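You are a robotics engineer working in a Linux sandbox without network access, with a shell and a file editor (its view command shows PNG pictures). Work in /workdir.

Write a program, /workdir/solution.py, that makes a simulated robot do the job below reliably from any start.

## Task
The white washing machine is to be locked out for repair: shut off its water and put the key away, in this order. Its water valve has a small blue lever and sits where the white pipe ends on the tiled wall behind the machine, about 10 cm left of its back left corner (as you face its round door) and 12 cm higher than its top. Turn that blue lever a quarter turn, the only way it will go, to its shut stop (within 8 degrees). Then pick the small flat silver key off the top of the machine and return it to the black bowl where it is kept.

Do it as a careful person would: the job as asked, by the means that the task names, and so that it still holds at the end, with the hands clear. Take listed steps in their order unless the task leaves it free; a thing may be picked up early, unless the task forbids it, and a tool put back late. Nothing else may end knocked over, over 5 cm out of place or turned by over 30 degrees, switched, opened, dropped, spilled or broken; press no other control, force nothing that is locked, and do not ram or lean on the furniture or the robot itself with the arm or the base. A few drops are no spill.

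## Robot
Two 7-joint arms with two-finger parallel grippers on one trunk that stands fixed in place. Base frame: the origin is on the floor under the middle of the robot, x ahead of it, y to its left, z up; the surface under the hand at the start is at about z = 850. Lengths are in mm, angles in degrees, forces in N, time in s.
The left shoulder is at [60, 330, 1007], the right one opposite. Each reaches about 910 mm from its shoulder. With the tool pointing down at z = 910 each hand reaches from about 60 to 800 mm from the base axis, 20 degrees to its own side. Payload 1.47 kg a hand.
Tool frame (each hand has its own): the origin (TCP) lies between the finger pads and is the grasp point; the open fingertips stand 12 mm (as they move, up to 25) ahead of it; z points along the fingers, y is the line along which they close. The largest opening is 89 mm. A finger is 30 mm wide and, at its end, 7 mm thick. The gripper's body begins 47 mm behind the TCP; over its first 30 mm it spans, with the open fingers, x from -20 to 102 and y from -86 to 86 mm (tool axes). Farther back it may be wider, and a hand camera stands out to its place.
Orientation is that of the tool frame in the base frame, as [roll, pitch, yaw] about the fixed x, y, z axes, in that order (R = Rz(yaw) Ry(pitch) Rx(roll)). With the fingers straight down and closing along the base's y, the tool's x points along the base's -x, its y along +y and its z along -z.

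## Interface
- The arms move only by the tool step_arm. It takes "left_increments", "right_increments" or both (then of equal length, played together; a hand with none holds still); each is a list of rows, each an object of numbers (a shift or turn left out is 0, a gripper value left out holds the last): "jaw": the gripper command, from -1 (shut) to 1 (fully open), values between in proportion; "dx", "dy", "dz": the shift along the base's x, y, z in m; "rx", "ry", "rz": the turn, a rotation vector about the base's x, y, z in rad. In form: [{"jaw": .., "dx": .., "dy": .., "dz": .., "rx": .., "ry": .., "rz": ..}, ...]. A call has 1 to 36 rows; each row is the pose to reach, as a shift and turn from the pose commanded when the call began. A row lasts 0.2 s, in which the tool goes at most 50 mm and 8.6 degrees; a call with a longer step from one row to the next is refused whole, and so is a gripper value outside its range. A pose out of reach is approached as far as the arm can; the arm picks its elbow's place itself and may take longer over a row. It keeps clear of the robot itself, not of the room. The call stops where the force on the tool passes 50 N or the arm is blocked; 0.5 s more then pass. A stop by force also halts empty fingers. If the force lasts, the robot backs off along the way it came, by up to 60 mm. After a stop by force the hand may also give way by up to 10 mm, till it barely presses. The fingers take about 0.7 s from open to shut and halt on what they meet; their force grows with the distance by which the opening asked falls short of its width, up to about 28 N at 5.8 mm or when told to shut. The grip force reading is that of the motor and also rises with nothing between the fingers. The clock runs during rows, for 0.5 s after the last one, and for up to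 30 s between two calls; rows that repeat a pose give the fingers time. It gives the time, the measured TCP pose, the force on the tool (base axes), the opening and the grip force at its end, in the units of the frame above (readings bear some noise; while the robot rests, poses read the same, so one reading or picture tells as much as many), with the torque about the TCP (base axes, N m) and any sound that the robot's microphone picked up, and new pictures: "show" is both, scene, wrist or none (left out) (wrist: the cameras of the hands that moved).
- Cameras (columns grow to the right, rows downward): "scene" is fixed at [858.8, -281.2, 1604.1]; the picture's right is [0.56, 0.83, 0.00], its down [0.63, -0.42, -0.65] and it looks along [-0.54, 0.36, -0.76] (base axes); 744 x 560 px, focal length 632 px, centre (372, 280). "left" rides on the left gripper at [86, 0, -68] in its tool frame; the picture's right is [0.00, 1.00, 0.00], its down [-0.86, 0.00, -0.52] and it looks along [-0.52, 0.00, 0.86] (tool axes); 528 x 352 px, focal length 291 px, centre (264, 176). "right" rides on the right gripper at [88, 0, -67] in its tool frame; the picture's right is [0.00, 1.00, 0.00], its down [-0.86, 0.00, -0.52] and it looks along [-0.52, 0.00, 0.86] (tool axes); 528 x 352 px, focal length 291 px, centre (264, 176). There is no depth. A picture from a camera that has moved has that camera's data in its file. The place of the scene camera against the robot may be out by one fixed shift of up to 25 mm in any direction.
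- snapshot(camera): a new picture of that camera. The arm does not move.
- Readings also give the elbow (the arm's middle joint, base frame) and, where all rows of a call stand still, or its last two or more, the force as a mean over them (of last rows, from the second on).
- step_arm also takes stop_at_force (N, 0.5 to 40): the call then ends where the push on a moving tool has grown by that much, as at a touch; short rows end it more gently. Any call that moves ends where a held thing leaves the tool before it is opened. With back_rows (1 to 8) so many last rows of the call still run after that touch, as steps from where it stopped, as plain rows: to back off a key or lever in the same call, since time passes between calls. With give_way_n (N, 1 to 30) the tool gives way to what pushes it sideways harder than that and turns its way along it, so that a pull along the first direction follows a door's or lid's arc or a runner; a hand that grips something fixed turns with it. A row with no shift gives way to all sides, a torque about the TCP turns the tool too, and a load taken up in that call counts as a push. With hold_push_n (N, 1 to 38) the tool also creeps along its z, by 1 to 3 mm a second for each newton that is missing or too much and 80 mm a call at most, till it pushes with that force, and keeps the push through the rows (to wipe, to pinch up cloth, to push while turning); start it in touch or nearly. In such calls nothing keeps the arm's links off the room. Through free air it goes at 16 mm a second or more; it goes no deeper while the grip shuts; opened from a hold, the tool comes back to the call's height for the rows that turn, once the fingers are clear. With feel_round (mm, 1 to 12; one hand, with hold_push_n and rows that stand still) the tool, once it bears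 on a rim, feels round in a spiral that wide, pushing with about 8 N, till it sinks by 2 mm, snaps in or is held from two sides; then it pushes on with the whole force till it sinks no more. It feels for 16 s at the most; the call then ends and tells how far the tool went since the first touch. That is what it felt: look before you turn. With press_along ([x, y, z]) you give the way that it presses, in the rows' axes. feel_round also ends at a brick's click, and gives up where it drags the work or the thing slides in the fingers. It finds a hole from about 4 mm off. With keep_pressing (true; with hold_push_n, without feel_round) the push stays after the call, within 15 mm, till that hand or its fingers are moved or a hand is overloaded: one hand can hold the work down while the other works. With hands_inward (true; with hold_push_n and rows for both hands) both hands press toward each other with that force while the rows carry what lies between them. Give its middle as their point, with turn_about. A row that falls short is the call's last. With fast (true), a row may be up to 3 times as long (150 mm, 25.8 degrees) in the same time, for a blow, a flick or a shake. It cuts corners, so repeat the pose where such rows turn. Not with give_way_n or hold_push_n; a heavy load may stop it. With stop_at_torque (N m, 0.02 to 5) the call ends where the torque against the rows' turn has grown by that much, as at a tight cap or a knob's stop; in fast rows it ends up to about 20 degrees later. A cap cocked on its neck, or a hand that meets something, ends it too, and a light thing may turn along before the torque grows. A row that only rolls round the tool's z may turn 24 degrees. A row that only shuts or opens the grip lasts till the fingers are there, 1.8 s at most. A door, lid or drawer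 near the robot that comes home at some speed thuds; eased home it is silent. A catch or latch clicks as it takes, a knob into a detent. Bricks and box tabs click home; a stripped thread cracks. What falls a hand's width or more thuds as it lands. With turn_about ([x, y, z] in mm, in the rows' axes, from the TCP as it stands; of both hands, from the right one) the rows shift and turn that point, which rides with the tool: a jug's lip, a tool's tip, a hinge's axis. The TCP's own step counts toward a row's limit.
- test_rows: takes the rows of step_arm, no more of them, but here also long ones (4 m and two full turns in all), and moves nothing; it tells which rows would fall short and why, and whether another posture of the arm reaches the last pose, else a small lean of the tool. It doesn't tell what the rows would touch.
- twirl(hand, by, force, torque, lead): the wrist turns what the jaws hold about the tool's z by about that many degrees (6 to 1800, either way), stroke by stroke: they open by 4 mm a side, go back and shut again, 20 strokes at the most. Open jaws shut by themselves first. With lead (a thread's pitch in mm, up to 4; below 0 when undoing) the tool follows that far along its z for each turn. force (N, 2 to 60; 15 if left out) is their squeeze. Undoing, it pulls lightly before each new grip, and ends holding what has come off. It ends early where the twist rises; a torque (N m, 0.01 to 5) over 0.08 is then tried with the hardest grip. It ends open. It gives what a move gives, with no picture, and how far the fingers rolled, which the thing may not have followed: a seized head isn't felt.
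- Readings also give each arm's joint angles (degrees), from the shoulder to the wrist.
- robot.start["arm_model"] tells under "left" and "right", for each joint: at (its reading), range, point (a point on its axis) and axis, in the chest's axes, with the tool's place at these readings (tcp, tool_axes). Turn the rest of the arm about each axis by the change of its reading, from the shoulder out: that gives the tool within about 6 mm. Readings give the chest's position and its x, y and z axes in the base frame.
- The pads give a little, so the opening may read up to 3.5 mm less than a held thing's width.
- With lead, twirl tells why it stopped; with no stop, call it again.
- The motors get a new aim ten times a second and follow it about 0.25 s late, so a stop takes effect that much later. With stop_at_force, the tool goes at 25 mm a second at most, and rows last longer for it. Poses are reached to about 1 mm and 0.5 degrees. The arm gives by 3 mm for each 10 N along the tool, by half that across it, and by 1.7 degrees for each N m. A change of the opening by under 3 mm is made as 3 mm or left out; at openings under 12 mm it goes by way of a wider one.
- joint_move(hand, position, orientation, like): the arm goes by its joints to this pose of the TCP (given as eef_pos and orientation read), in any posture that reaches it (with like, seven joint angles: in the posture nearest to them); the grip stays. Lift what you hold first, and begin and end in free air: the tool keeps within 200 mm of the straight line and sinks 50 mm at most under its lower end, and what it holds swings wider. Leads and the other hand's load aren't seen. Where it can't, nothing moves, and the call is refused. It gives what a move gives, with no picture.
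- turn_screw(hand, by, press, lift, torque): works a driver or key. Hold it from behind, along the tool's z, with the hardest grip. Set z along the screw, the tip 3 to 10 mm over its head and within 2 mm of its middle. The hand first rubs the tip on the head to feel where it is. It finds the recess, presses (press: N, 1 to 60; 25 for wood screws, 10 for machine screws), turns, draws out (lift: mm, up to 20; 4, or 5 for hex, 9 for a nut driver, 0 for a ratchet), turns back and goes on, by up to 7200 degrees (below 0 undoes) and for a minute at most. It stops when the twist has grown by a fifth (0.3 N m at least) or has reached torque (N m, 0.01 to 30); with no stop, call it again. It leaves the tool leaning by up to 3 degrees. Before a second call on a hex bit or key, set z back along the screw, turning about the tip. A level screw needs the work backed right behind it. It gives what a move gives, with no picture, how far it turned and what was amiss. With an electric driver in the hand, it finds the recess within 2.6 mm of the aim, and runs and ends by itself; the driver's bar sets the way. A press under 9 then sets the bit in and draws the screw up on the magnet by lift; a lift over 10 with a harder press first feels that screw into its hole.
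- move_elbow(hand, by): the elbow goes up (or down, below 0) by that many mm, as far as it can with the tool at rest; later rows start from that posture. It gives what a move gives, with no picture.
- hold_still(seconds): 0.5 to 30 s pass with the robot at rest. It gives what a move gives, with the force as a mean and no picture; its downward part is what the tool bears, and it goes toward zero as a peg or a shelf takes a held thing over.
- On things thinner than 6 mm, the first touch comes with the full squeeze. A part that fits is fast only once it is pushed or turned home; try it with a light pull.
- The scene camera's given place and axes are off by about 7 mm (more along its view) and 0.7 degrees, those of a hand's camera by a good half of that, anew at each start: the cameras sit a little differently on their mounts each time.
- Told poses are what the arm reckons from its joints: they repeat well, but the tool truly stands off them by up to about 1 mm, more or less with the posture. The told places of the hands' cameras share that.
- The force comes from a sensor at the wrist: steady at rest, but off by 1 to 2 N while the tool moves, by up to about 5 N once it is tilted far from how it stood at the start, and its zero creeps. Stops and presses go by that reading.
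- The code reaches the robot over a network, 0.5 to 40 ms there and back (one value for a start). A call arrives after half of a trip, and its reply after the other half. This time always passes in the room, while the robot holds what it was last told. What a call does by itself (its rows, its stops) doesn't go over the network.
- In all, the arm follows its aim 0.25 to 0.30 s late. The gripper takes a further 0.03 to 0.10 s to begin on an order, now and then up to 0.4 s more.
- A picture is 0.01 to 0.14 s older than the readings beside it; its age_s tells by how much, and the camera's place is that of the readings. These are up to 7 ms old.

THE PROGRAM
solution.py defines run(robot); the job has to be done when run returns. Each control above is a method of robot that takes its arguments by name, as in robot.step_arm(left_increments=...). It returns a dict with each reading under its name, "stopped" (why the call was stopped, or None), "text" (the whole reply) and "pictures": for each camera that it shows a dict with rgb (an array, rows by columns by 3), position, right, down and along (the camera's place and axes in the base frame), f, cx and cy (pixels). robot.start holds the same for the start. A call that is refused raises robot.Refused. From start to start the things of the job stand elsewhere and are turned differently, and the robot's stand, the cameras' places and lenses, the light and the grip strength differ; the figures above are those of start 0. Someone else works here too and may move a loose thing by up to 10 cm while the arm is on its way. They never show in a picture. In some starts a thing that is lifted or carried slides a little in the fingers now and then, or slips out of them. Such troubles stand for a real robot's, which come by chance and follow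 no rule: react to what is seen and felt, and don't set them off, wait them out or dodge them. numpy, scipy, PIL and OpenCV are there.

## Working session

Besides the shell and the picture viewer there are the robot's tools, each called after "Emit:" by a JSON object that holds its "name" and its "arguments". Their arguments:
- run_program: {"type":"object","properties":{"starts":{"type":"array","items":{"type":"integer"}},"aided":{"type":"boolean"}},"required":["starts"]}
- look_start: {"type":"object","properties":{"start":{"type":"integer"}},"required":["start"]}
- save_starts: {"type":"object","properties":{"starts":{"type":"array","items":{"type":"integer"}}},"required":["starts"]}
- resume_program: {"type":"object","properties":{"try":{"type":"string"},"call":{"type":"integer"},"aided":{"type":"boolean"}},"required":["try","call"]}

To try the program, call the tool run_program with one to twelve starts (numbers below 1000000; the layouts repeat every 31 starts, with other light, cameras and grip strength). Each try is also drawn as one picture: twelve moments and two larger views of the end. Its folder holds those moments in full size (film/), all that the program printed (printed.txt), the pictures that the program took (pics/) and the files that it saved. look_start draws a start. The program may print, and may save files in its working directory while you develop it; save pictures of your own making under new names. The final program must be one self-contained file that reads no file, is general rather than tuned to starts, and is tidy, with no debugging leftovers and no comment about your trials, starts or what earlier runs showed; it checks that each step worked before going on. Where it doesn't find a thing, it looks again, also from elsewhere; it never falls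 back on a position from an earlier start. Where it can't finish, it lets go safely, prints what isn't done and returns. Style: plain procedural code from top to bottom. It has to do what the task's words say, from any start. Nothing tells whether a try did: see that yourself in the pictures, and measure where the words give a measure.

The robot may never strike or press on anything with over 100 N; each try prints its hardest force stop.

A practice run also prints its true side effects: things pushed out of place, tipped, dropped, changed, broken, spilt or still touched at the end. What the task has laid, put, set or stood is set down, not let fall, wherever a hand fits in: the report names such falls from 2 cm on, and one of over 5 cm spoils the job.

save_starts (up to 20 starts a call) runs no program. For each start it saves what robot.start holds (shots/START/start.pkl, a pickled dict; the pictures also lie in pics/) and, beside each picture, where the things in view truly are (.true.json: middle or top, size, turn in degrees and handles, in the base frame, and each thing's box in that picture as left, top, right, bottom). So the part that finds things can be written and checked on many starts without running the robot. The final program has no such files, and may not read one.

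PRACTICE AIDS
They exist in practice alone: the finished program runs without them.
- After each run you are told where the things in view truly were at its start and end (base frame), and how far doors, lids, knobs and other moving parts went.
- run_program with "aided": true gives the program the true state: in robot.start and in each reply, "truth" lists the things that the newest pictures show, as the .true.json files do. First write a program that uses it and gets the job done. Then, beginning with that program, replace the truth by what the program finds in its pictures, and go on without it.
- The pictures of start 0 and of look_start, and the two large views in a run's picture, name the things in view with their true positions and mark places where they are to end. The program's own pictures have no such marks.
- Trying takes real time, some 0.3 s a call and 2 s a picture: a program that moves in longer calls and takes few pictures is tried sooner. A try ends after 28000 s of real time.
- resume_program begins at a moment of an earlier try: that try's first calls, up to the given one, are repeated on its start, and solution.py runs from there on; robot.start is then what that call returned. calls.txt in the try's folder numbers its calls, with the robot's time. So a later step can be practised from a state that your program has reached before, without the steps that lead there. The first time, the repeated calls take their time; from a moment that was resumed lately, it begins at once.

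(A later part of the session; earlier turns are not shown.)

```bash
cd /workdir && wc -l solution.py && cat solution.py | head -420
```

```text
713 solution.py
"""Shut the washing machine's water valve, then return the key to its bowl.

The left hand pushes the blue lever round with one finger. The right hand
pinches the flat key by its blade and sets it down in the bowl.
Lengths are in mm, angles in degrees, forces in N, places in the base frame.
"""
import itertools

import cv2
import numpy as np
from scipy.ndimage import map_coordinates, maximum_filter
from scipy.optimize import least_squares, minimize
from scipy.spatial.transform import Rotation

UP = np.array([0.0, 0.0, 1.0])
TOP = 850.0

# The robot.
RIGHT_SHOULDER = np.array([60.0, -330.0, 1007.0])
RIGHT_REST = RIGHT_SHOULDER + [280.0, 100.0, 150.0]
WORK_MIDDLE, WORK_REACH = np.array([430.0, -100.0, TOP]), 400.0
FULL_OPENING = 89.0
TIPS_AHEAD = 25.0
FINGER_HALF = 15.0
LOOK_HEIGHT = 100.0

# The valve: the lever's middle lies LEVER_MIDDLE from its pivot.
LEVER_Z = TOP + 120.0
LEVER_SIZE = np.array([74.6, 13.0, 4.4])
LEVER_MIDDLE, LEVER_BACK = 31.0, 7.0
WALL_BEHIND = 38.0
PUSH_RADIUS, PUSH_LEAN = 56.0, 27.0

# The key, measured along it from its middle, and the bowl.
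KEY_THICK, HEAD_AT, HEAD_RADIUS = 2.4, -17.5, 10.4
BLADE_END, BLADE_WIDTH = 28.0, 8.0
GRIP_AT, GRIP_OPENING = 13.0, 22.0
BOWL_RADIUS, BOWL_HEIGHT, BOWL_FLOOR = 74.0, 56.0, 7.0

now = {}


class Failed(Exception):
    """A step cannot be finished."""


# ---------------------------------------------------------------- geometry

def heading(yaw):
    return np.array([np.cos(np.radians(yaw)), np.sin(np.radians(yaw)), 0.0])


def yaw_of(vector):
    return np.degrees(np.arctan2(vector[1], vector[0]))


def wrap(angle):
    return (angle + 180.0) % 360.0 - 180.0


def apart(a, b):
    return np.linalg.norm((a - b)[:2])


def tool_axes(x, z=-UP):
    z = z / np.linalg.norm(z)
    x = x - z * (x @ z)
    x = x / np.linalg.norm(x)
    return np.column_stack([x, np.cross(z, x), z])


# ------------------------------------------------------------------ motion

def pose(hand):
    axes = Rotation.from_euler("xyz", now[hand + "_orientation"], degrees=True).as_matrix()
    return np.array(now[hand + "_eef_pos"], float), axes


def row(shift=(0.0, 0.0, 0.0), turn=(0.0, 0.0, 0.0), opening=None):
    values = dict(zip(("dx", "dy", "dz", "rx", "ry", "rz"), np.r_[np.divide(shift, 1000.0), turn].tolist()))
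    if opening is not None:
        values["jaw"] = 2.0 * opening / FULL_OPENING - 1.0
    return values


def play(robot, hand, rows, **options):
    """Run the rows; return why they were stopped, or None."""
    now.update(robot.step_arm(**{hand + "_increments": rows}, **options))
    print(f"  {now['t']:.0f} {hand[0]}", *now[hand + "_eef_pos"], "F", *now[hand + "_force"], "w", now[hand + "_gripper_width"], now[hand + "_finger_force"], "y%.0f" % yaw_of(pose(hand)[1][:, 0]), "J", *np.round(now[hand + "_joint angles"]).astype(int), "E", *np.round(now[hand + "_elbow"]).astype(int), (now["stopped"] or "")[:40], file=LOG, flush=True)  # DEBUG
    return now["stopped"]


def move(robot, hand, way, opening=None, pace=40.0, **options):
    """Go straight from pose to pose of the way, at most pace mm a row."""
    poses = [pose(hand)]
    for end, end_axes in way:
        start, start_axes = poses[-1]
        turn = Rotation.from_matrix(end_axes @ start_axes.T).as_rotvec()
        count = int(max(np.linalg.norm(end - start) / pace, np.degrees(np.linalg.norm(turn)) / 7.5)) + 1
        for part in np.arange(1, count + 1) / count:
            poses.append((start + part * (end - start), Rotation.from_rotvec(part * turn).as_matrix() @ start_axes))
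    for first in range(1, len(poses), 36):
        start, start_axes = pose(hand)
        rows = [row(at - start, Rotation.from_matrix(axes @ start_axes.T).as_rotvec(), opening)
                for at, axes in poses[first:first + 36]]
        if play(robot, hand, rows, **options):
            break
    return now["stopped"]


def travel(robot, hand, way, opening=None, pace=40.0):
    """A move through free air, which has to arrive."""
    stopped = move(robot, hand, way, opening, pace)
    if stopped or np.linalg.norm(pose(hand)[0] - way[-1][0]) > 10.0:
        print(now["text"], file=LOG)  # DEBUG
        raise Failed(f"the {hand} hand did not get to {np.round(way[-1][0])}: {stopped or 'out of reach'}")


def creep(robot, hand, shift, pace, force):
    """Go slowly by this shift until the push has grown by force; tell whether it has."""
    count = min(36, int(np.linalg.norm(shift) / pace) + 1)
    return bool(play(robot, hand, [row(shift * (k + 1) / count) for k in range(count)], stop_at_force=force))


def set_opening(robot, opening):
    play(robot, "right", [row(opening=opening)] * 2)


def mid_yaw(at):
    """The right hand's yaw at which its last joint stands in the middle of its range."""
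    return yaw_of(at - RIGHT_SHOULDER)


def right_yaw():
    at, axes = pose("right")
    return mid_yaw(at) + wrap(yaw_of(axes[:, 0]) - mid_yaw(at))


def upright_way(end, yaw):
    """A way for the right hand, pointing down, that turns within its last joint's range."""
    start, start_yaw = pose("right")[0], right_yaw()
    count = int(abs(yaw - start_yaw) / 120.0) + 1
    return [(start + part * (end - start), tool_axes(heading(start_yaw + part * (yaw - start_yaw))))
            for part in np.arange(1, count + 1) / count]


def rise(robot, z):
    """Take the right hand straight up to this height, unless it is higher."""
    at, axes = pose("right")
    if at[2] < z - 5.0:
        travel(robot, "right", [(at + (z - at[2]) * UP, axes)], pace=25.0)


def rest_right(robot):
    rise(robot, TOP + LOOK_HEIGHT)
    travel(robot, "right", upright_way(RIGHT_REST, np.clip(right_yaw(), -90.0, 150.0)))


# ---------------------------------------------------------------- pictures

def picture(robot, camera):
    return robot.snapshot(camera=camera)["pictures"][camera]


def remounted(pic, error):
    """The picture's data with its camera shifted (mm) and turned (degrees) in its own axes."""
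    axes = np.column_stack([pic["right"], pic["down"], pic["along"]])
    right, down, along = (axes @ Rotation.from_rotvec(np.radians(error[3:])).as_matrix()).T
    return dict(pic, position=pic["position"] + axes @ error[:3], right=right, down=down, along=along)


def project(pic, points):
    offset = points - pic["position"]
    depth = np.maximum(offset @ pic["along"], 1e-3)
    return np.stack([pic["cx"] + pic["f"] * (offset @ pic["right"]) / depth,
                     pic["cy"] + pic["f"] * (offset @ pic["down"]) / depth], -1)


def on_level(pic, pixels, z):
    p = (pixels - [pic["cx"], pic["cy"]]) / pic["f"]
    rays = pic["along"] + p[:, :1] * pic["right"] + p[:, 1:] * pic["down"]
    return pic["position"] + rays * (z - pic["position"][2]) / np.minimum(rays[:, 2:], -1e-3)


def plan_view(pic, z, middle, half, step):
    """The picture laid onto the level z, which part of that it covers, and the first pixel's place as x + iy."""
    steps = np.arange(-half, half + step / 2, step)
    x, y = np.meshgrid(middle[0] + steps, middle[1] + steps)
    height, width = pic["rgb"].shape[:2]
    pixels = np.clip(project(pic, np.dstack([x, y, np.full_like(x, z)])) - 0.5, -2, 2 * width).astype(np.float32)
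    seen = ((pixels > 1) & (pixels < [width - 2, height - 2])).all(2)
    image = cv2.remap(pic["rgb"].astype(np.float32), pixels, None, cv2.INTER_LINEAR, borderMode=cv2.BORDER_REPLICATE)
    return image, seen, x[0, 0] + 1j * y[0, 0]


def sample(array, points, corner, step):
    at = (points - corner) / step
    return map_coordinates(array, [at.imag, at.real], order=1, mode="nearest")


def ring_scores(edges, radius):
    """How well each pixel is the middle of a circle; edges are complex, at twice their normal's angle."""
    steps = np.arange(-int(radius) - 3, int(radius) + 4)
    grid = steps[None, :] + 1j * steps[:, None]
    ring = np.exp(-(np.abs(grid) - radius) ** 2 + 2j * np.angle(grid))
    ring /= np.abs(ring).sum()
    return (cv2.filter2D(edges.real, -1, ring.real, borderType=cv2.BORDER_CONSTANT)
            + cv2.filter2D(edges.imag, -1, ring.imag, borderType=cv2.BORDER_CONSTANT))


def peaks(scores, allowed, count, corner, step):
    rows, columns = np.nonzero((scores == maximum_filter(scores, 5)) & (scores > 0.1) & allowed)
    best = np.argsort(-scores[rows, columns])[:count]
    return corner + step * (columns[best] + 1j * rows[best])


def best_fit(rate, starts):
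    """The highest rating that is reached from any of the starts, and where."""
    fits = [minimize(lambda v: -rate(v), start, method="Nelder-Mead",
                     options=dict(initial_simplex=start + np.eye(4, 3, -1), xatol=0.05, fatol=1e-3))
            for start in np.array(starts, float)]
    return max(((-fit.fun, fit.x) for fit in fits), key=lambda fit: fit[0], default=(0.0, None))


# ----------------------------------------------------- finding key and bowl

def find_key(pic, near, reach, yaw=None):
    """The key's middle and its blade's yaw, on the level of near. It may look darker or brighter than its ground.

    With a yaw, the key is expected at near, and a fainter match will do there.
    """
    image, seen, corner = plan_view(pic, near[2] + KEY_THICK, near, reach + 30.0, 1.0)
    if seen.sum() < 2000:
        return None
    gy, gx = np.gradient(cv2.GaussianBlur(np.log(image + 40.0), (0, 0), 0.7), axis=(0, 1))
    power = (gx * gx + gy * gy).sum(2)
    grain = max(20.0 * np.percentile(power[seen], 15), 0.015 ** 2)
    edges = ((gx + 1j * gy) ** 2).sum(2) / (power + grain) * seen
    clutter = np.where(seen, power / (power + 5.0 * grain), 1.0)

    head = np.exp(1j * np.radians(np.linspace(35.0, 325.0, 26)))
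    side, across = np.linspace(-5.0, BLADE_END - 1.5, 16), 0.5j * BLADE_WIDTH
    outline = np.r_[HEAD_AT + HEAD_RADIUS * head, side + across, side - across,
                    BLADE_END + across * np.linspace(-0.6, 0.6, 4)]
    normals = np.r_[head, np.full(16, 1j), np.full(16, -1j), np.ones(4)]
    plain = np.r_[HEAD_AT + 5.0 * head[::2], np.linspace(HEAD_AT, BLADE_END - 5.0, 12), (outline + 7.0 * normals)[::2]]

    def rate(middle, angle):
        middle, turn = np.asarray(middle)[..., None], np.exp(1j * np.radians(angle))[..., None]
        match = (sample(edges, middle + turn * outline, corner, 1.0) * np.conj(turn * normals) ** 2).real
        weaker_part = np.minimum(match[..., :len(head)].mean(-1), match[..., len(head):].mean(-1))
        return (weaker_part + match.mean(-1)) / 2 - 0.8 * sample(clutter, middle + turn * plain, corner, 1.0).mean(-1)

    bright = cv2.blur(image.mean(2), (11, 11)) > 0.25 * np.percentile(pic["rgb"], 95)
    heads = peaks(ring_scores(edges, HEAD_RADIUS) - 0.3 * cv2.blur(clutter, (11, 11)), bright, 80, corner, 1.0)
    if len(heads) == 0:
        return None
    yaws = np.arange(0.0, 360.0, 3.0)
    middles = heads[:, None] - HEAD_AT * np.exp(1j * np.radians(yaws))
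    scores = rate(middles, yaws[None, :])
    likely = [(i, scores[i].argmax()) for i in np.argsort(-scores.max(1))[:4]]
    score, v = best_fit(lambda v: rate(v[0] + 1j * v[1], v[2]),
                        [(middles[i, j].real, middles[i, j].imag, yaws[j]) for i, j in likely])
    print(f"key? {score:.2f}", v.round(1), near[2], file=LOG, flush=True)  # DEBUG
    key = dict(at=np.array([v[0], v[1], near[2]]), yaw=v[2], score=score)
    expected = yaw is not None and apart(key["at"], near) < 8.0 and abs(wrap(key["yaw"] - yaw)) < 8.0
    return key if score > (0.3 if expected else 0.41) else None


def find_bowl(pic, near, reach):
    """The middle of the bowl's rim: a circle that is dark inside."""
    image, seen, corner = plan_view(pic, TOP + BOWL_HEIGHT, near, reach + BOWL_RADIUS + 10.0, 2.0)
    grey = image.mean(2)
    gy, gx = np.gradient(cv2.GaussianBlur(np.log(grey + 20.0), (0, 0), 0.8))
    slopes = (gx + 1j * gy) / np.sqrt(gx * gx + gy * gy + 0.06 ** 2) * seen
    dark = cv2.blur((grey < 0.42 * np.percentile(pic["rgb"], 95)).astype(np.float32), (45, 45)) > 0.6
    ring = np.exp(1j * np.radians(np.arange(0.0, 360.0, 4.0)))

    def rate(v):
        outward = sample(slopes, v[0] + 1j * v[1] + v[2] * ring, corner, 2.0) * np.conj(ring)
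        return (np.maximum(outward.real, 0.0) - np.abs(outward.imag)).mean() - ((v[2] - BOWL_RADIUS) / 20.0) ** 2

    scores = ring_scores(slopes ** 2 / np.maximum(np.abs(slopes), 1e-6), BOWL_RADIUS / 2.0)
    score, v = best_fit(rate, [(c.real, c.imag, BOWL_RADIUS) for c in peaks(scores, dark, 8, corner, 2.0)])
    print(f"bowl? {score:.2f}", None if v is None else v.round(1), file=LOG, flush=True)  # DEBUG
    return dict(at=np.array([v[0], v[1], TOP + BOWL_HEIGHT]), score=score) if score > 0.4 else None


# -------------------------------------------------------- finding the lever

def blue_outline(pic):
    """The outline in pixels of the largest blue patch, if it lies whole in the picture."""
    rgb = pic["rgb"].astype(np.float32)
    blueness = rgb[..., 2] - (rgb[..., 0] + rgb[..., 1]) / 2
    blue = (blueness > 22) & (rgb[..., 2] > 1.5 * rgb[..., 0])
    count, labels, stats, _ = cv2.connectedComponentsWithStats(blue.astype(np.uint8))
    if count < 2 or stats[1:, cv2.CC_STAT_AREA].max() < 60:
        return None
    patch = labels == 1 + stats[1:, cv2.CC_STAT_AREA].argmax()
    if patch[[0, -1]].any() or patch[:, [0, -1]].any():
        return None
    fine = cv2.resize(blueness * cv2.dilate(patch.astype(np.uint8), np.ones((5, 5))), None, fx=4, fy=4)
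    inside = (fine > np.median(blueness[patch]) / 2).astype(np.uint8)
    contours = cv2.findContours(inside, cv2.RETR_EXTERNAL, cv2.CHAIN_APPROX_NONE)[0]
    return (max(contours, key=len)[:, 0] + 0.5) / 4


def spot_lever(pic):
    """The lever's pivot and yaw from one picture. The pivot is the end that sits on the brass valve."""
    outline = blue_outline(pic)
    if outline is None:
        return None
    points = on_level(pic, outline, LEVER_Z)
    middle = points.mean(0)
    along = np.linalg.svd(points - middle, full_matrices=False)[2][0]
    if not 0.8 < np.ptp(points @ along) / LEVER_SIZE[0] < 1.3:
        return None
    brass = []
    for sign in (1, -1):
        image = plan_view(pic, LEVER_Z - 12.0, middle - sign * LEVER_MIDDLE * along, 22.0, 1.0)[0]
        red, green, blue = image.transpose(2, 0, 1)
        brass.append(np.mean((red > 1.9 * blue + 10) & (green > 0.58 * red)))
    if max(brass) < 0.03:
        return None
    along = along if brass[0] > brass[1] else -along
    return middle - LEVER_MIDDLE * along, yaw_of(along)


def lever_misfit(pic, outline, pivot, yaw):
    """By how many pixels a lever placed like this overlaps the outline, in each of 36 directions."""
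    along = heading(yaw)
    corners = np.array(list(itertools.product((-0.5, 0.5), repeat=3))) * LEVER_SIZE
    corners = pivot + LEVER_MIDDLE * along + corners @ np.array([along, np.cross(UP, along), UP])
    directions = np.array([heading(a)[:2] for a in range(0, 360, 10)]).T
    return (project(pic, corners) @ directions).max(0) - (outline @ directions).max(0)


def valve_at(pivot, yaw):
    """The open lever lies along the wall; it can only swing out of it, to the robot's side."""
    along = heading(yaw)
    out = np.cross(along, UP)
    return dict(pivot=pivot, along=along, out=out if out @ pivot < 0 else -out)


def search_lever(robot):
    at, axes = pose("left")
    pics = [robot.start["pictures"][camera] for camera in ("scene", "left", "right")]
    for turn in (0.0, 35.0, -35.0, 70.0, None):
        for pic in pics:
            found = spot_lever(pic)
            if found:
                return valve_at(*found)
        if turn is not None:
            travel(robot, "left", [(at + 40.0 * UP, tool_axes(heading(yaw_of(axes[:, 0]) + turn)))])
            pics = [picture(robot, "scene"), picture(robot, "left")]
    raise Failed("the blue lever was not found")


def pushing_axes(valve):
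    """The left hand leans out from the wall, so that only a fingertip goes behind the lever."""
    lean = np.radians(PUSH_LEAN)
    return tool_axes(valve["along"], -np.cos(lean) * UP - np.sin(lean) * valve["out"])


def measure_lever(robot, valve):
    """Fit the lever, and the error of the left camera's mount, to pictures from three sides."""
    for extra in (0.0, 25.0, 50.0):
        pivot, along, out = valve["pivot"] + extra * UP, valve["along"], valve["out"]
        views = []
        for at, axes in ((pivot + 130 * out + 30 * along + 110 * UP, tool_axes(out)),
                         (pivot + 110 * out + 60 * along + 120 * UP, tool_axes(out + along)),
                         (pivot + 90 * out + 60 * along + 100 * UP, pushing_axes(valve))):
            travel(robot, "left", [(at, axes)], FULL_OPENING)
            pic = picture(robot, "left")
            found = spot_lever(pic)
            if found:
                views.append((pic, blue_outline(pic)))
                valve = valve_at(*found)
        if len(views) < 2:
            continue

        def misfit(v):
            pixels = [lever_misfit(remounted(pic, v[4:]), outline, v[:3], v[3]) for pic, outline in views]
            return np.r_[np.concatenate(pixels), (v[2] - LEVER_Z) / 2.0, v[4:7] / 4.0, v[7:] / 0.4]

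        fit = least_squares(misfit, np.r_[valve["pivot"], yaw_of(valve["along"]), np.zeros(6)], loss="soft_l1")
        print("lever", len(views), fit.x[:4].round(1), "rms %.2f" % np.std(fit.fun))  # DEBUG
        if np.std(fit.fun) < 1.5:
            return valve_at(fit.x[:3], fit.x[3]), fit.x[4:]
    raise Failed("the blue lever could not be measured")


def lever_turn(robot, valve, camera_error):
    """How far the lever has swung out, seen from where the left hand is or else from higher up."""
    for _ in range(3):
        pic = remounted(picture(robot, "left"), camera_error)
        outline = blue_outline(pic)
        if outline is not None:
            middle = on_level(pic, outline, valve["pivot"][2]).mean(0)
            fit = least_squares(lambda v: lever_misfit(pic, outline, valve["pivot"] + [v[0], v[1], 0.0], v[2]),
                                [0.0, 0.0, yaw_of(middle - valve["pivot"])], loss="soft_l1")
            print("turn?", fit.x.round(1), "rms %.2f" % np.std(fit.fun), file=LOG)  # DEBUG
            if np.std(fit.fun) < 2.0:
                lever = heading(fit.x[2])
                return np.degrees(np.arctan2(lever @ valve["out"], lever @ valve["along"]))
        at, axes = pose("left")
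        travel(robot, "left", [(at - 25.0 * axes[:, 2], axes)])
    raise Failed("the blue lever could not be checked")


# ------------------------------------------------------- shutting the valve

def pushing_place(valve, turn, gap):
    """The TCP's place at which the finger's corner is gap behind the lever, when that has swung by turn."""
    axes = pushing_axes(valve)
    corner = -FINGER_HALF * axes[:, 0] - np.sign(axes[:, 1] @ valve["out"]) * FULL_OPENING / 2 * axes[:, 1]
    cos, sin = np.cos(np.radians(turn)), np.sin(np.radians(turn))
    lever, behind = cos * valve["along"] + sin * valve["out"], sin * valve["along"] - cos * valve["out"]
    return valve["pivot"] + PUSH_RADIUS * lever + (LEVER_BACK + gap) * behind + 1.0 * UP - corner
```

```bash
cd /workdir && sed -n '420,1000p' solution.py
```

```text
def push_lever(robot, valve, turn):
    """Reach behind the lever, sweep it round, feel for its stop and draw back."""
    axes = pushing_axes(valve)
    behind = pushing_place(valve, turn, 8.0)
    travel(robot, "left", [(behind - 50.0 * axes[:, 2], axes)], FULL_OPENING, pace=25.0)
    if not move(robot, "left", [(behind, axes)], pace=5.0, stop_at_force=5.0):
        sweep = [(pushing_place(valve, a, 0.0), axes) for a in np.linspace(turn, max(turn, 87.0), 25)]
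        if not move(robot, "left", sweep, pace=4.0):
            drag = np.linalg.norm(now["left_force"])
            creep(robot, "left", -20.0 * valve["along"], 0.55, np.clip(44.0 - drag, 4.0, 5.0 + 0.3 * drag))
        play(robot, "left", [row(k * 3.0 * valve["along"]) for k in range(1, 6)])
    travel(robot, "left", [(pose("left")[0] - 70.0 * axes[:, 2], axes)], pace=20.0)


def shut_valve(robot):
    rest_right(robot)
    valve, camera_error = measure_lever(robot, search_lever(robot))
    turn = 0.0
    for _ in range(4):
        push_lever(robot, valve, np.clip(turn, 0.0, 90.0))
        turn = lever_turn(robot, valve, camera_error)
        if turn > 85.0:
            break
    clear = valve["pivot"] + 170.0 * valve["out"] + 180.0 * UP
    travel(robot, "left", [(clear, tool_axes(valve["out"] + valve["along"])),
                           (clear - 190.0 * valve["along"], tool_axes(valve["out"]))])
    if turn < 82.0:
        raise Failed(f"the lever went only {turn:.0f} of 90 degrees")
    print(f"The water is shut off: the lever has turned by {turn:.0f} degrees.")
    return valve


# ------------------------------------------- looking down with the right hand

def has_room(valve, at, yaw):
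    """Whether the right hand can stand here at this yaw, with its camera off the wall and the shut lever."""
    camera = at + 80.0 * heading(yaw) - valve["pivot"]
    out = camera @ valve["out"]
    from_lever = np.hypot(camera @ valve["along"], max(out - LEVER_SIZE[0], 0.0))
    return abs(yaw - mid_yaw(at)) < 155.0 and min(out + WALL_BEHIND, from_lever) > 60.0


def free_yaw(valve, at, wanted):
    """The yaw nearest to the wanted one at which the right hand has room."""
    yaws = [wanted + change for change in sorted(range(-300, 301, 10), key=abs) if has_room(valve, at, wanted + change)]
    if not yaws:
        raise Failed("the right hand has no room by the wall")
    return yaws[0]


def look_down(robot, room, at, yaw):
    """A picture from above this place, with the camera's place corrected."""
    valve = room["valve"]
    at = at + max(0.0, 80.0 - (at - valve["pivot"]) @ valve["out"]) * valve["out"]
    rise(robot, TOP + LOOK_HEIGHT)
    travel(robot, "right", upright_way(at + LOOK_HEIGHT * UP, free_yaw(valve, at, yaw)), GRIP_OPENING)
    return corrected_picture(robot, room)


def corrected_picture(robot, room):
    pic = picture(robot, "right")
    return dict(pic, position=pic["position"] + pose("right")[1] @ room["camera_shift"])


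def look_closely(robot, room, find, at):
    """Find a thing again from straight above, from other sides if it does not show."""
    found = None
    for turn in (None, 90.0, -90.0, 0.0):
        for _ in range(3):
            yaw = right_yaw() if turn is None else mid_yaw(at) + turn
            found = find(look_down(robot, room, at, yaw), at, 130.0)
            if not found or not within_reach(room, found["at"]):
                found = None
                break
            shift, at = apart(found["at"], at), found["at"]
            if shift < 25.0:
                return found
    return found


def within_reach(room, at):
    return 200.0 < np.hypot(at[0], at[1]) < 800.0 and (at - room["valve"]["pivot"]) @ room["valve"]["out"] > 20.0


def overviews(robot, room):
    """Pictures of the whole top: the scene camera's, again with the hand out of its way, then the hand's own."""
    yield picture(robot, "scene")
    rest_right(robot)
    yield picture(robot, "scene")
    valve = room["valve"]
    for out, along, turn in ((330, 250, 0), (200, 220, 90), (200, 400, -90), (430, 200, -90), (400, 400, 90)):
        at = valve["pivot"] + out * valve["out"] + along * valve["along"]
        yield look_down(robot, room, at, mid_yaw(at) + turn)


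def search(robot, room, find, z):
    """Look all over the level z for a thing, and confirm it from close by."""
    for pic in overviews(robot, room):
        found = find(pic, np.r_[WORK_MIDDLE[:2], z], WORK_REACH)
        found = found and within_reach(room, found["at"]) and look_closely(robot, room, find, found["at"])
        if found:
            return found
    return None


def locate_bowl(robot, room):
    """Bring room["bowl"] up to date."""
    found = room["bowl"] is not None and look_closely(robot, room, find_bowl, room["bowl"])
    found = found or search(robot, room, find_bowl, TOP + BOWL_HEIGHT)
    if not found:
        raise Failed("the black bowl was not found")
    room["bowl"] = found["at"]


def calibrate(robot, room):
    """The bowl seems to stand elsewhere as the hand turns above it, which tells how far the camera is off."""
    for _ in range(3):
        locate_bowl(robot, room)
        terms, places = [], []
        side = 1.0 if right_yaw() > mid_yaw(room["bowl"]) else -1.0
        for turn in (100.0, 0.0, -100.0):
            pic = look_down(robot, room, room["bowl"], mid_yaw(room["bowl"]) + side * turn)
            found = find_bowl(pic, room["bowl"], 60.0)
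            if found:
                terms.append(np.c_[np.eye(2), -pose("right")[1][:2, :2]])
                places.append(found["at"][:2])
        if len(places) == 3:
            answer = np.linalg.lstsq(np.vstack(terms), np.concatenate(places), rcond=None)[0]
            print("calib", answer.round(1), "res %.1f" % np.abs(np.vstack(terms) @ answer - np.concatenate(places)).max())  # DEBUG
            if np.abs(np.vstack(terms) @ answer - np.concatenate(places)).max() < 2.0:
                room["bowl"] = np.r_[answer[:2], TOP + BOWL_HEIGHT]
                room["camera_shift"] = room["camera_shift"] + np.r_[answer[2:], 0.0]
                return
    raise Failed("the black bowl could not be measured")


def key_in_bowl(robot, room):
    locate_bowl(robot, room)
    floor = room["bowl"] - (BOWL_HEIGHT - BOWL_FLOOR) * UP
    for turn in (None, 90.0, -90.0):
        pic = look_down(robot, room, room["bowl"], right_yaw() if turn is None else mid_yaw(floor) + turn)
        key = find_key(pic, floor, 45.0)
        if key and apart(key["at"], floor) < 45.0:
            return True
    return False


# -------------------------------------------------------- putting the key away

def grip_place(key):
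    return key["at"] + GRIP_AT * heading(key["yaw"])


def grip_yaw(room, key):
    """The hand lies along the key, whichever way round has room and turns it least."""
    at = grip_place(key)
    yaws = [wrap(key["yaw"]) + half_turns * 180.0 for half_turns in range(-2, 3)]
    yaws = [yaw for yaw in yaws if has_room(room["valve"], at, yaw)]
    if not yaws:
        raise Failed("the key lies too near the wall")
    return min(yaws, key=lambda yaw: abs(yaw - mid_yaw(at)))


def aim_at_key(robot, room, key):
    """Hover over the key, lined up with it, until the picture agrees; None if the key has gone."""
    for _ in range(4):
        pic = look_down(robot, room, grip_place(key), grip_yaw(room, key))
        seen = find_key(pic, key["at"], 130.0, key["yaw"])
        if not seen:
            seen = look_closely(robot, room, find_key, key["at"])
        if not seen or (apart(seen["at"], key["at"]) < 6.0 and abs(wrap(seen["yaw"] - key["yaw"])) < 6.0):
            return seen
        key = seen
    return None


def holding():
    return now["right_finger_force"] > 0.6


def pinch_key(robot, room, key):
    """Press the fingertips on the top astride the blade, close lightly and lift; tell whether the key came along.

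    A hard squeeze would shoot the thin key out, so the jaws close afresh until the squeeze is a light one.
    """
    at, yaw = grip_place(key) + TIPS_AHEAD * UP, grip_yaw(room, key)
    axes = tool_axes(heading(yaw))
    travel(robot, "right", upright_way(at + (LOOK_HEIGHT - TIPS_AHEAD) * UP, yaw), GRIP_OPENING)
    if move(robot, "right", [(at + 8.0 * UP, axes)], pace=5.0, stop_at_force=4.0):
        return False
    move(robot, "right", [(at + 5.0 * UP, axes)])
    if not creep(robot, "right", -16.0 * UP, 1.0, 2.5):
        return False
    picture(robot, "right")  # DEBUG
    touch = pose("right")[0][2]
    play(robot, "right", [row(-4.0 * UP)] * 2)
    set_opening(robot, 15.0)
    set_opening(robot, 12.0)
    log = []  # DEBUG
    opening = BLADE_WIDTH + 0.6
    for _ in range(10):
        set_opening(robot, opening)
        squeeze = now["right_finger_force"]
        log.append(f"{opening:.1f}:{now['right_gripper_width']}/{squeeze}/{now['right_force'][2]:.0f}")  # DEBUG
        if pose("right")[0][2] > touch + 0.8 or 2.0 < squeeze < 6.5:
            break
        opening = np.clip(opening + (0.3 if squeeze > 2.0 else -0.4), BLADE_WIDTH - 1.2, BLADE_WIDTH + 1.2)
        set_opening(robot, 12.0)
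        play(robot, "right", [row(-0.1 * UP)] * 2)
    rode = pose("right")[0][2] - touch  # DEBUG
    play(robot, "right", [row(k * 4.0 * UP) for k in range(1, 5)])
    print("pinch", key["at"][:2].round(1), "%.0f/%.0f s%.2f z%.1f" % (wrap(key["yaw"]), yaw, key["score"], touch), *log, "rode %.1f" % rode, "->", now["right_finger_force"])  # DEBUG
    return holding()


def carry_key(robot, room, key):
    """Carry the key low over the rim and set it down on the bowl's floor; tell whether it stayed in the fingers."""
    at, axes = pose("right")
    blade_ahead = np.sign(axes[:, 0] @ heading(key["yaw"]))
    yaw = free_yaw(room["valve"], room["bowl"], right_yaw())
    over_rim = TOP + BOWL_HEIGHT + TIPS_AHEAD + 9.0

    def above_bowl(z):
        return np.r_[room["bowl"][:2], z] + 8.0 * blade_ahead * heading(yaw)

    inward = (room["bowl"] - at) * [1.0, 1.0, 0.0] / apart(room["bowl"], at)
    low = at + inward * np.clip(apart(room["bowl"], at) - BOWL_RADIUS - 160.0, 0.0, 50.0)
    if move(robot, "right", [(low, axes), (np.r_[low[:2], over_rim], axes)], pace=15.0) or not holding():
        return False
    for _ in range(4):
        if move(robot, "right", upright_way(above_bowl(over_rim), yaw), pace=25.0) or not holding():
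            return False
        found = (find_bowl(corrected_picture(robot, room), room["bowl"], 130.0)
                 or find_bowl(picture(robot, "scene"), WORK_MIDDLE, WORK_REACH))
        if found:
            shift, room["bowl"] = apart(found["at"], room["bowl"]), found["at"]
            yaw = free_yaw(room["valve"], room["bowl"], yaw)
            if shift < 10.0:
                break
    else:
        raise Failed("the black bowl was lost from sight")
    if move(robot, "right", upright_way(above_bowl(TOP + BOWL_FLOOR + TIPS_AHEAD + 7.0), yaw), pace=12.0):
        return False
    creep(robot, "right", -16.0 * UP, 1.0, 2.5)
    set_opening(robot, BLADE_WIDTH + 8.0)
    return True


def let_go(robot):
    """If the right hand still holds the key, lower it onto whatever is below and open."""
    if holding():
        creep(robot, "right", -(pose("right")[0][2] - TIPS_AHEAD - TOP + 5.0) * UP, 2.0, 2.5)
        set_opening(robot, BLADE_WIDTH + 8.0)
    rise(robot, TOP + LOOK_HEIGHT)


def put_key_away(robot, valve):
    room = dict(valve=valve, bowl=None, camera_shift=np.zeros(3))
    calibrate(robot, room)
    key = None
    for _ in range(14):
        key = key or search(robot, room, find_key, TOP)
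        key = key and aim_at_key(robot, room, key)
        if key and not pinch_key(robot, room, key):
            let_go(robot)
            continue
        if key and not carry_key(robot, room, key):
            print("The key slipped on the way.")
            let_go(robot)
        if key_in_bowl(robot, room):
            print("The key lies in the bowl.")
            return
        key = None
    raise Failed("the key could not be picked up" if key else "the key was not found")


def run(robot):
    global LOG; LOG = open("log.txt", "w")  # DEBUG
    np.set_printoptions(suppress=True, linewidth=200)  # DEBUG
    now.update(robot.start)
    left_to_do = "the water is not shut off and the key is not put away"
    try:
        valve = shut_valve(robot)
        left_to_do = "the key is not put away"
        put_key_away(robot, valve)
    except (Failed, robot.Refused) as trouble:
        print(f"Not done: {left_to_do} ({trouble}).")
    try:
        let_go(robot)
        rest_right(robot)
    except (Failed, robot.Refused) as trouble:
        print(f"The right hand could not be withdrawn ({trouble}).")
```

```bash
cd /workdir && ls runs | tail -30; cat runs/016_start3/log.txt | grep -v "^ *[0-9]* l " | cut -c1-200 | tail -70
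```

```text
009_start12
010_start0
010_start12
010_start15
011_start0
011_start12
011_start15
012_start17
012_start3
013_start0
013_start19
014_start1
014_start11
014_start16
014_start20
014_start21
014_start22
014_start6
014_start9
015_start10
015_start12
015_start13
015_start14
015_start2
015_start3
015_start4
015_start5
015_start7
015_start8
016_start3
key? 0.44 [ 338.6 -185.2  279.1] 850.0
  96 r 341.1 -198.6 949.4 F 0.4 -0.1 0.0 w 22.0 0.1 y99 J 93 -58 -54 145 -43 82 -34 E 114 -560 1188 
  99 r 340.9 -197.4 883.6 F 0.4 -0.1 0.1 w 22.0 0.1 y99 J 93 -56 -63 151 -51 72 -32 E 120 -555 1192 
  100 r 340.3 -198.4 879.8 F 0.4 -0.1 0.3 w 22.0 0.0 y99 J 93 -56 -64 152 -52 71 -32 E 120 -556 1192 
  101 r 340.5 -198.2 875.3 F 0.6 -0.1 0.8 w 22.0 0.0 y99 J 93 -55 -64 152 -52 70 -32 E 121 -555 1193 stopped in row 7 (right hand): the force
  102 r 340.9 -198.2 875.2 F -1.9 -2.6 10.0 w 22.8 1.3 y99 J 93 -55 -64 152 -52 70 -32 E 121 -554 1193 
  104 r 341.2 -197.9 874.9 F -1.4 -1.8 9.8 w 13.2 2.3 y99 J 94 -55 -64 152 -52 70 -32 E 121 -554 1193 
  105 r 341.2 -197.6 874.8 F -0.3 -2.0 9.5 w 11.6 0.0 y99 J 94 -55 -64 152 -52 70 -32 E 121 -554 1194 
  106 r 340.9 -197.6 874.7 F 0.0 -1.7 9.4 w 8.0 6.5 y99 J 94 -55 -64 152 -52 70 -32 E 121 -554 1193 
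  107 r 340.8 -197.5 874.9 F 0.7 -0.2 0.8 w 11.6 0.0 y99 J 94 -55 -64 152 -52 70 -32 E 121 -553 1194 
  108 r 340.9 -197.5 874.9 F -0.9 -0.2 9.2 w 12.0 0.6 y99 J 94 -55 -64 152 -52 70 -32 E 121 -553 1194 
  110 r 341.5 -197.4 874.7 F 0.4 -1.5 9.0 w 8.0 6.5 y99 J 93 -55 -64 152 -52 70 -32 E 121 -553 1194 
  112 r 341.3 -197.4 874.9 F 0.6 -0.2 0.5 w 11.6 0.1 y99 J 94 -55 -64 152 -52 70 -32 E 121 -553 1195 
  113 r 341.4 -197.4 874.9 F -0.7 -0.1 8.9 w 11.6 0.0 y99 J 93 -55 -64 152 -52 70 -33 E 121 -553 1195 
  114 r 340.3 -197.3 874.8 F -1.4 0.2 9.4 w 8.0 5.8 y99 J 93 -55 -64 152 -52 70 -32 E 120 -553 1195 
  116 r 340.1 -198.0 887.2 F 0.3 -0.1 0.0 w 9.2 0.0 y99 J 92 -55 -62 151 -50 72 -33 E 116 -554 1194 
  117 r 339.9 -198.6 949.9 F 0.5 -0.6 -0.2 w 9.2 0.0 y99 J 92 -58 -53 145 -43 82 -34 E 111 -558 1191 
  118 r 340.8 -197.8 950.0 F 0.5 0.1 0.0 w 22.4 0.0 y99 J 93 -58 -53 145 -43 82 -35 E 113 -558 1191 
key? 0.51 [ 341.2 -183.8  278.7] 850.0
  119 r 343.0 -196.5 950.2 F 0.3 -0.2 0.0 w 22.4 0.1 y99 J 93 -57 -53 144 -43 81 -34 E 113 -556 1194 
  122 r 343.2 -196.3 883.1 F 0.7 0.0 0.2 w 22.4 0.1 y99 J 93 -54 -63 151 -50 71 -33 E 120 -551 1197 
  123 r 343.5 -196.4 879.7 F 0.5 0.1 -0.2 w 22.4 0.2 y99 J 94 -54 -64 151 -50 70 -33 E 121 -551 1197 
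  125 r 343.2 -196.7 875.4 F 0.5 0.0 0.2 w 22.4 0.0 y99 J 94 -54 -65 152 -51 69 -33 E 121 -550 1198 stopped in row 7 (right hand): the force
  126 r 343.8 -196.5 874.9 F -1.8 -2.2 9.4 w 22.8 1.2 y99 J 94 -54 -65 151 -51 69 -33 E 122 -549 1199 
  128 r 344.5 -196.5 875.2 F -0.1 -1.1 8.9 w 15.6 0.1 y98 J 93 -54 -65 152 -51 69 -33 E 120 -550 1198 
  130 r 344.1 -196.5 875.0 F -0.2 0.5 9.0 w 12.8 0.0 y98 J 93 -54 -65 152 -51 69 -33 E 120 -550 1198 
  131 r 344.0 -196.5 875.0 F -1.4 -0.1 9.5 w 8.8 0.6 y99 J 93 -54 -65 152 -51 69 -33 E 120 -550 1199 
  132 r 343.9 -196.6 875.2 F 0.5 -0.1 0.5 w 11.6 0.2 y99 J 93 -54 -64 152 -51 69 -33 E 119 -550 1199 
  133 r 344.0 -196.6 875.1 F -0.8 0.3 8.9 w 11.6 0.2 y99 J 93 -54 -64 152 -51 69 -33 E 119 -549 1199 
  135 r 344.5 -196.6 875.0 F -0.1 -1.5 9.3 w 8.0 8.1 y98 J 93 -54 -65 152 -51 69 -33 E 119 -550 1199 
  136 r 344.5 -196.5 875.2 F 0.8 -0.2 0.6 w 11.6 0.0 y98 J 93 -53 -65 152 -51 69 -33 E 119 -549 1200 
  137 r 344.4 -196.5 875.1 F 0.7 -1.2 8.7 w 11.6 0.1 y98 J 93 -53 -64 152 -51 68 -33 E 119 -549 1200 
  139 r 344.3 -196.3 875.0 F -0.1 -1.0 9.1 w 8.4 0.0 y99 J 93 -53 -64 152 -51 68 -33 E 119 -549 1200 
  140 r 344.2 -196.2 875.1 F 0.6 -0.3 0.4 w 12.0 0.1 y99 J 93 -53 -64 152 -51 69 -33 E 119 -548 1201 
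  141 r 344.4 -196.2 875.1 F 0.5 -1.6 9.1 w 12.0 0.6 y99 J 93 -53 -65 152 -51 68 -33 E 119 -548 1201 
  143 r 344.6 -196.2 875.0 F -1.3 -0.8 10.3 w 8.0 14.2 y99 J 93 -53 -65 152 -51 68 -33 E 119 -548 1201 
  144 r 344.6 -196.2 875.2 F 0.2 -0.5 0.9 w 12.4 0.1 y99 J 93 -53 -64 152 -51 68 -33 E 119 -547 1202 
  145 r 344.5 -196.1 875.1 F 0.3 -1.6 8.8 w 12.4 0.1 y99 J 93 -53 -64 152 -51 68 -33 E 119 -547 1202 
  146 r 344.2 -196.1 875.0 F -1.6 -0.1 9.2 w 8.0 2.7 y99 J 93 -53 -64 152 -51 68 -33 E 119 -547 1202 
  148 r 343.0 -196.7 887.3 F 0.2 -0.1 0.1 w 8.0 3.0 y99 J 92 -54 -62 151 -49 70 -34 E 114 -549 1201 
  150 r 375.9 -159.0 940.2 F 0.5 0.0 -0.1 w 8.0 3.0 y99 J 102 -48 -62 138 -42 75 -34 E 147 -518 1221 
  153 r 564.3 47.4 939.8 F 0.1 0.5 0.8 w 8.0 2.2 y99 J 176 -59 -103 72 -56 89 -36 E 319 -299 1150 
bowl? 0.68 [564.3  53.8  72.3]
  155 r 564.9 45.0 887.9 F 0.4 -0.1 0.3 w 8.0 3.0 y99 J 174 -62 -105 77 -59 84 -34 E 328 -308 1135 
  157 r 564.8 45.5 882.5 F 0.1 -0.1 0.7 w 8.0 2.6 y99 J 174 -62 -105 78 -59 83 -33 E 329 -309 1133 stopped in row 9 (right hand): the force
  158 r 564.9 45.5 882.8 F 0.4 -0.6 1.2 w 16.0 0.0 y99 J 174 -62 -105 78 -59 83 -33 E 329 -309 1133 
  159 r 565.3 44.5 949.4 F 0.5 -0.1 -0.1 w 16.0 0.2 y99 J 175 -59 -101 71 -58 91 -35 E 320 -300 1150 
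  161 r 566.2 45.2 959.5 F 0.4 -0.3 0.0 w 22.0 0.0 y98 J 175 -67 -89 69 -69 99 -32 E 332 -300 1123 
t: 160.6
left_eef_pos: [263.8, 263.2, 1150.9]
left_orientation: [180.0, 0.6, -134.6]
left_force: [-0.5, 0.5, 0.0]
left_wrist_torque: [-0.06, -0.08, -0.01]
left_gripper_width: 88.8
left_finger_force: 0.0
left_joint angles: [70.7, -55.2, -21.9, 122.6, -19.5, 109.6, -83.5]
left_elbow: [7.9, 537.1, 1214.0]
right_eef_pos: [566.2, 45.2, 959.5]
right_orientation: [179.7, 0.0, 98.2]
right_force: [0.4, -0.3, 0.0]
right_wrist_torque: [0.05, 0.07, 0.0]
right_gripper_width: 22.0
right_finger_force: 0.0
right_joint angles: [175.3, -66.9, -88.8, 68.6, -68.9, 99.2, -32.2]
right_elbow: [332.2, -300.0, 1122.9]
right hand out of reach, approached as far as the arm can: row 1 (row 1: joint 1 at its end (1 is at the shoulder); short by 19.0 mm and 0.0 degrees)
right joints allow a turn about the tool's z of: [210.0, -140.0]
chest position: [-0.0, -0.0, 1007.1]
chest axes: [[1.0, 0.0, 0.0], [0.0, 1.0, 0.0], [0.0, 0.0, 1.0]]
  163 r 339.4 -230.5 1157.3 F 0.7 -0.2 0.0 w 22.0 0.1 y98 J 119 -66 -37 109 -42 124 -23 E 207 -535 1164 
```

```bash
cd /workdir && grep " r " runs/016_start3/log.txt | cut -c1-200 | head -24; echo; for d in runs/01[345]_start*; do echo -n "$d "; grep " r " $d/log.txt | awk '{for(i=1;i<=NF;i++) if($i=="J"){j1=$(i+1);j2=$(i+2);j3=$(i+3);j7=$(i+7)}; if(NR==1||j3<m3)m3=j3; if(NR==1||j3>M3)M3=j3; if(NR==1||j1>M1)M1=j1; if(NR==1||j1<m1)m1=j1; if(NR==1||j2<m2)m2=j2; if(NR==1||j2>M2)M2=j2;if(NR==1||j7<m7)m7=j7; if(NR==1||j7>M7)M7=j7} END{print "J1",m1,M1,"J2",m2,M2,"J3",m3,M3,"J7",m7,M7}'; done
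```

```text
  2 r 340.0 -230.2 1156.6 F -0.2 -0.1 0.0 w 88.8 0.1 y150 J 28 -32 -5 114 -3 97 -127 E -35 -385 1284 
  32 r 570.7 44.2 1006.7 F 0.2 0.0 0.3 w 22.0 0.0 y150 J 34 34 3 63 -2 83 -113 E 231 -210 1219 
  33 r 553.7 54.7 1004.7 F 0.3 0.1 -0.2 w 22.0 0.1 y138 J 37 32 2 68 -1 81 -100 E 218 -210 1229 
  36 r 553.2 54.8 1006.8 F 0.2 -0.1 0.1 w 22.0 0.1 y38 J 48 32 -15 67 8 82 -4 E 205 -191 1227 
  40 r 553.8 55.2 1005.4 F 0.3 0.1 0.1 w 22.0 0.1 y-62 J 56 34 -29 67 16 82 92 E 194 -175 1223 
  42 r 334.9 -196.6 950.4 F 0.2 -0.1 0.2 w 22.0 0.0 y-62 J 59 -37 -30 148 -19 66 104 E 11 -464 1269 
  48 r 335.2 -197.5 950.0 F 0.3 0.0 0.0 w 22.0 0.0 y98 J 94 -60 -53 145 -44 83 -31 E 116 -564 1182 
  48 r 338.5 -198.5 950.2 F 0.4 0.0 0.1 w 22.0 0.1 y99 J 94 -59 -53 145 -44 83 -33 E 119 -562 1184 
  52 r 338.0 -198.5 882.7 F 0.2 0.0 0.1 w 22.0 0.1 y99 J 94 -58 -64 152 -52 74 -32 E 124 -563 1181 
  52 r 338.3 -198.4 879.9 F 0.2 0.0 0.0 w 22.0 0.1 y99 J 94 -58 -64 152 -53 73 -31 E 125 -562 1181 
  54 r 338.5 -197.8 875.1 F 0.2 0.2 0.5 w 21.6 0.1 y99 J 94 -58 -65 152 -53 72 -31 E 126 -561 1183 stopped in row 8 (right hand): the force
  56 r 338.8 -197.7 875.0 F -2.3 -1.9 9.6 w 22.0 0.7 y99 J 95 -57 -65 152 -53 72 -31 E 126 -560 1184 
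  57 r 337.4 -198.2 875.1 F -5.0 -1.0 11.2 w 14.8 1.8 y99 J 94 -58 -65 152 -53 72 -31 E 124 -561 1183 
  58 r 338.8 -197.3 874.8 F -2.2 -1.4 9.4 w 8.0 1.0 y99 J 94 -57 -65 152 -53 72 -31 E 126 -560 1184 
  59 r 338.8 -197.3 874.8 F -2.2 -1.3 9.4 w 8.0 1.2 y99 J 94 -57 -65 152 -53 72 -31 E 126 -560 1184 
  60 r 338.8 -197.3 875.0 F 0.1 0.0 0.5 w 12.0 0.0 y99 J 95 -57 -65 152 -53 72 -31 E 126 -559 1185 
  61 r 338.8 -197.4 875.0 F -1.0 0.0 9.7 w 12.0 0.2 y99 J 94 -57 -65 152 -54 72 -31 E 124 -561 1184 
  62 r 338.3 -197.3 874.8 F -3.0 -0.6 10.4 w 8.0 14.8 y99 J 94 -57 -65 152 -53 72 -31 E 125 -560 1185 
  64 r 338.3 -197.3 875.1 F 0.6 -0.1 0.9 w 12.4 0.1 y99 J 94 -57 -65 152 -53 72 -31 E 124 -560 1185 
  64 r 338.5 -197.2 875.0 F -1.8 -2.1 9.7 w 12.8 1.0 y99 J 94 -57 -65 152 -53 72 -31 E 125 -559 1186 
  66 r 338.7 -197.2 874.8 F -1.8 0.2 9.0 w 8.0 7.2 y99 J 94 -57 -65 152 -53 71 -31 E 124 -559 1186 
  68 r 338.6 -197.3 875.0 F 0.4 -0.2 0.7 w 11.6 0.1 y99 J 94 -57 -65 152 -53 72 -31 E 124 -559 1186 
  69 r 338.7 -197.3 875.0 F -0.8 0.1 8.9 w 11.6 0.0 y99 J 94 -57 -65 152 -53 71 -31 E 124 -559 1186 
  70 r 338.5 -197.4 874.9 F -1.5 -1.5 9.7 w 10.0 1.3 y99 J 94 -57 -64 152 -53 71 -31 E 123 -559 1186 

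runs/013_start0 J1   J2   J3   J7  
runs/013_start19 J1   J2   J3   J7  
runs/014_start1 J1   J2   J3   J7  
runs/014_start11 J1   J2   J3   J7  
runs/014_start16 J1   J2   J3   J7  
runs/014_start20 J1   J2   J3   J7  
runs/014_start21 J1   J2   J3   J7  
runs/014_start22 J1   J2   J3   J7  
runs/014_start6 J1   J2   J3   J7  
runs/014_start9 J1   J2   J3   J7  
runs/015_start10 J1   J2   J3   J7  
runs/015_start12 J1   J2   J3   J7  
runs/015_start13 J1   J2   J3   J7  
runs/015_start14 J1   J2   J3   J7  
runs/015_start2 J1   J2   J3   J7  
runs/015_start3 J1   J2   J3   J7  
runs/015_start4 J1   J2   J3   J7  
runs/015_start5 J1   J2   J3   J7  
runs/015_start7 J1   J2   J3   J7  
runs/015_start8 J1   J2   J3   J7  
```

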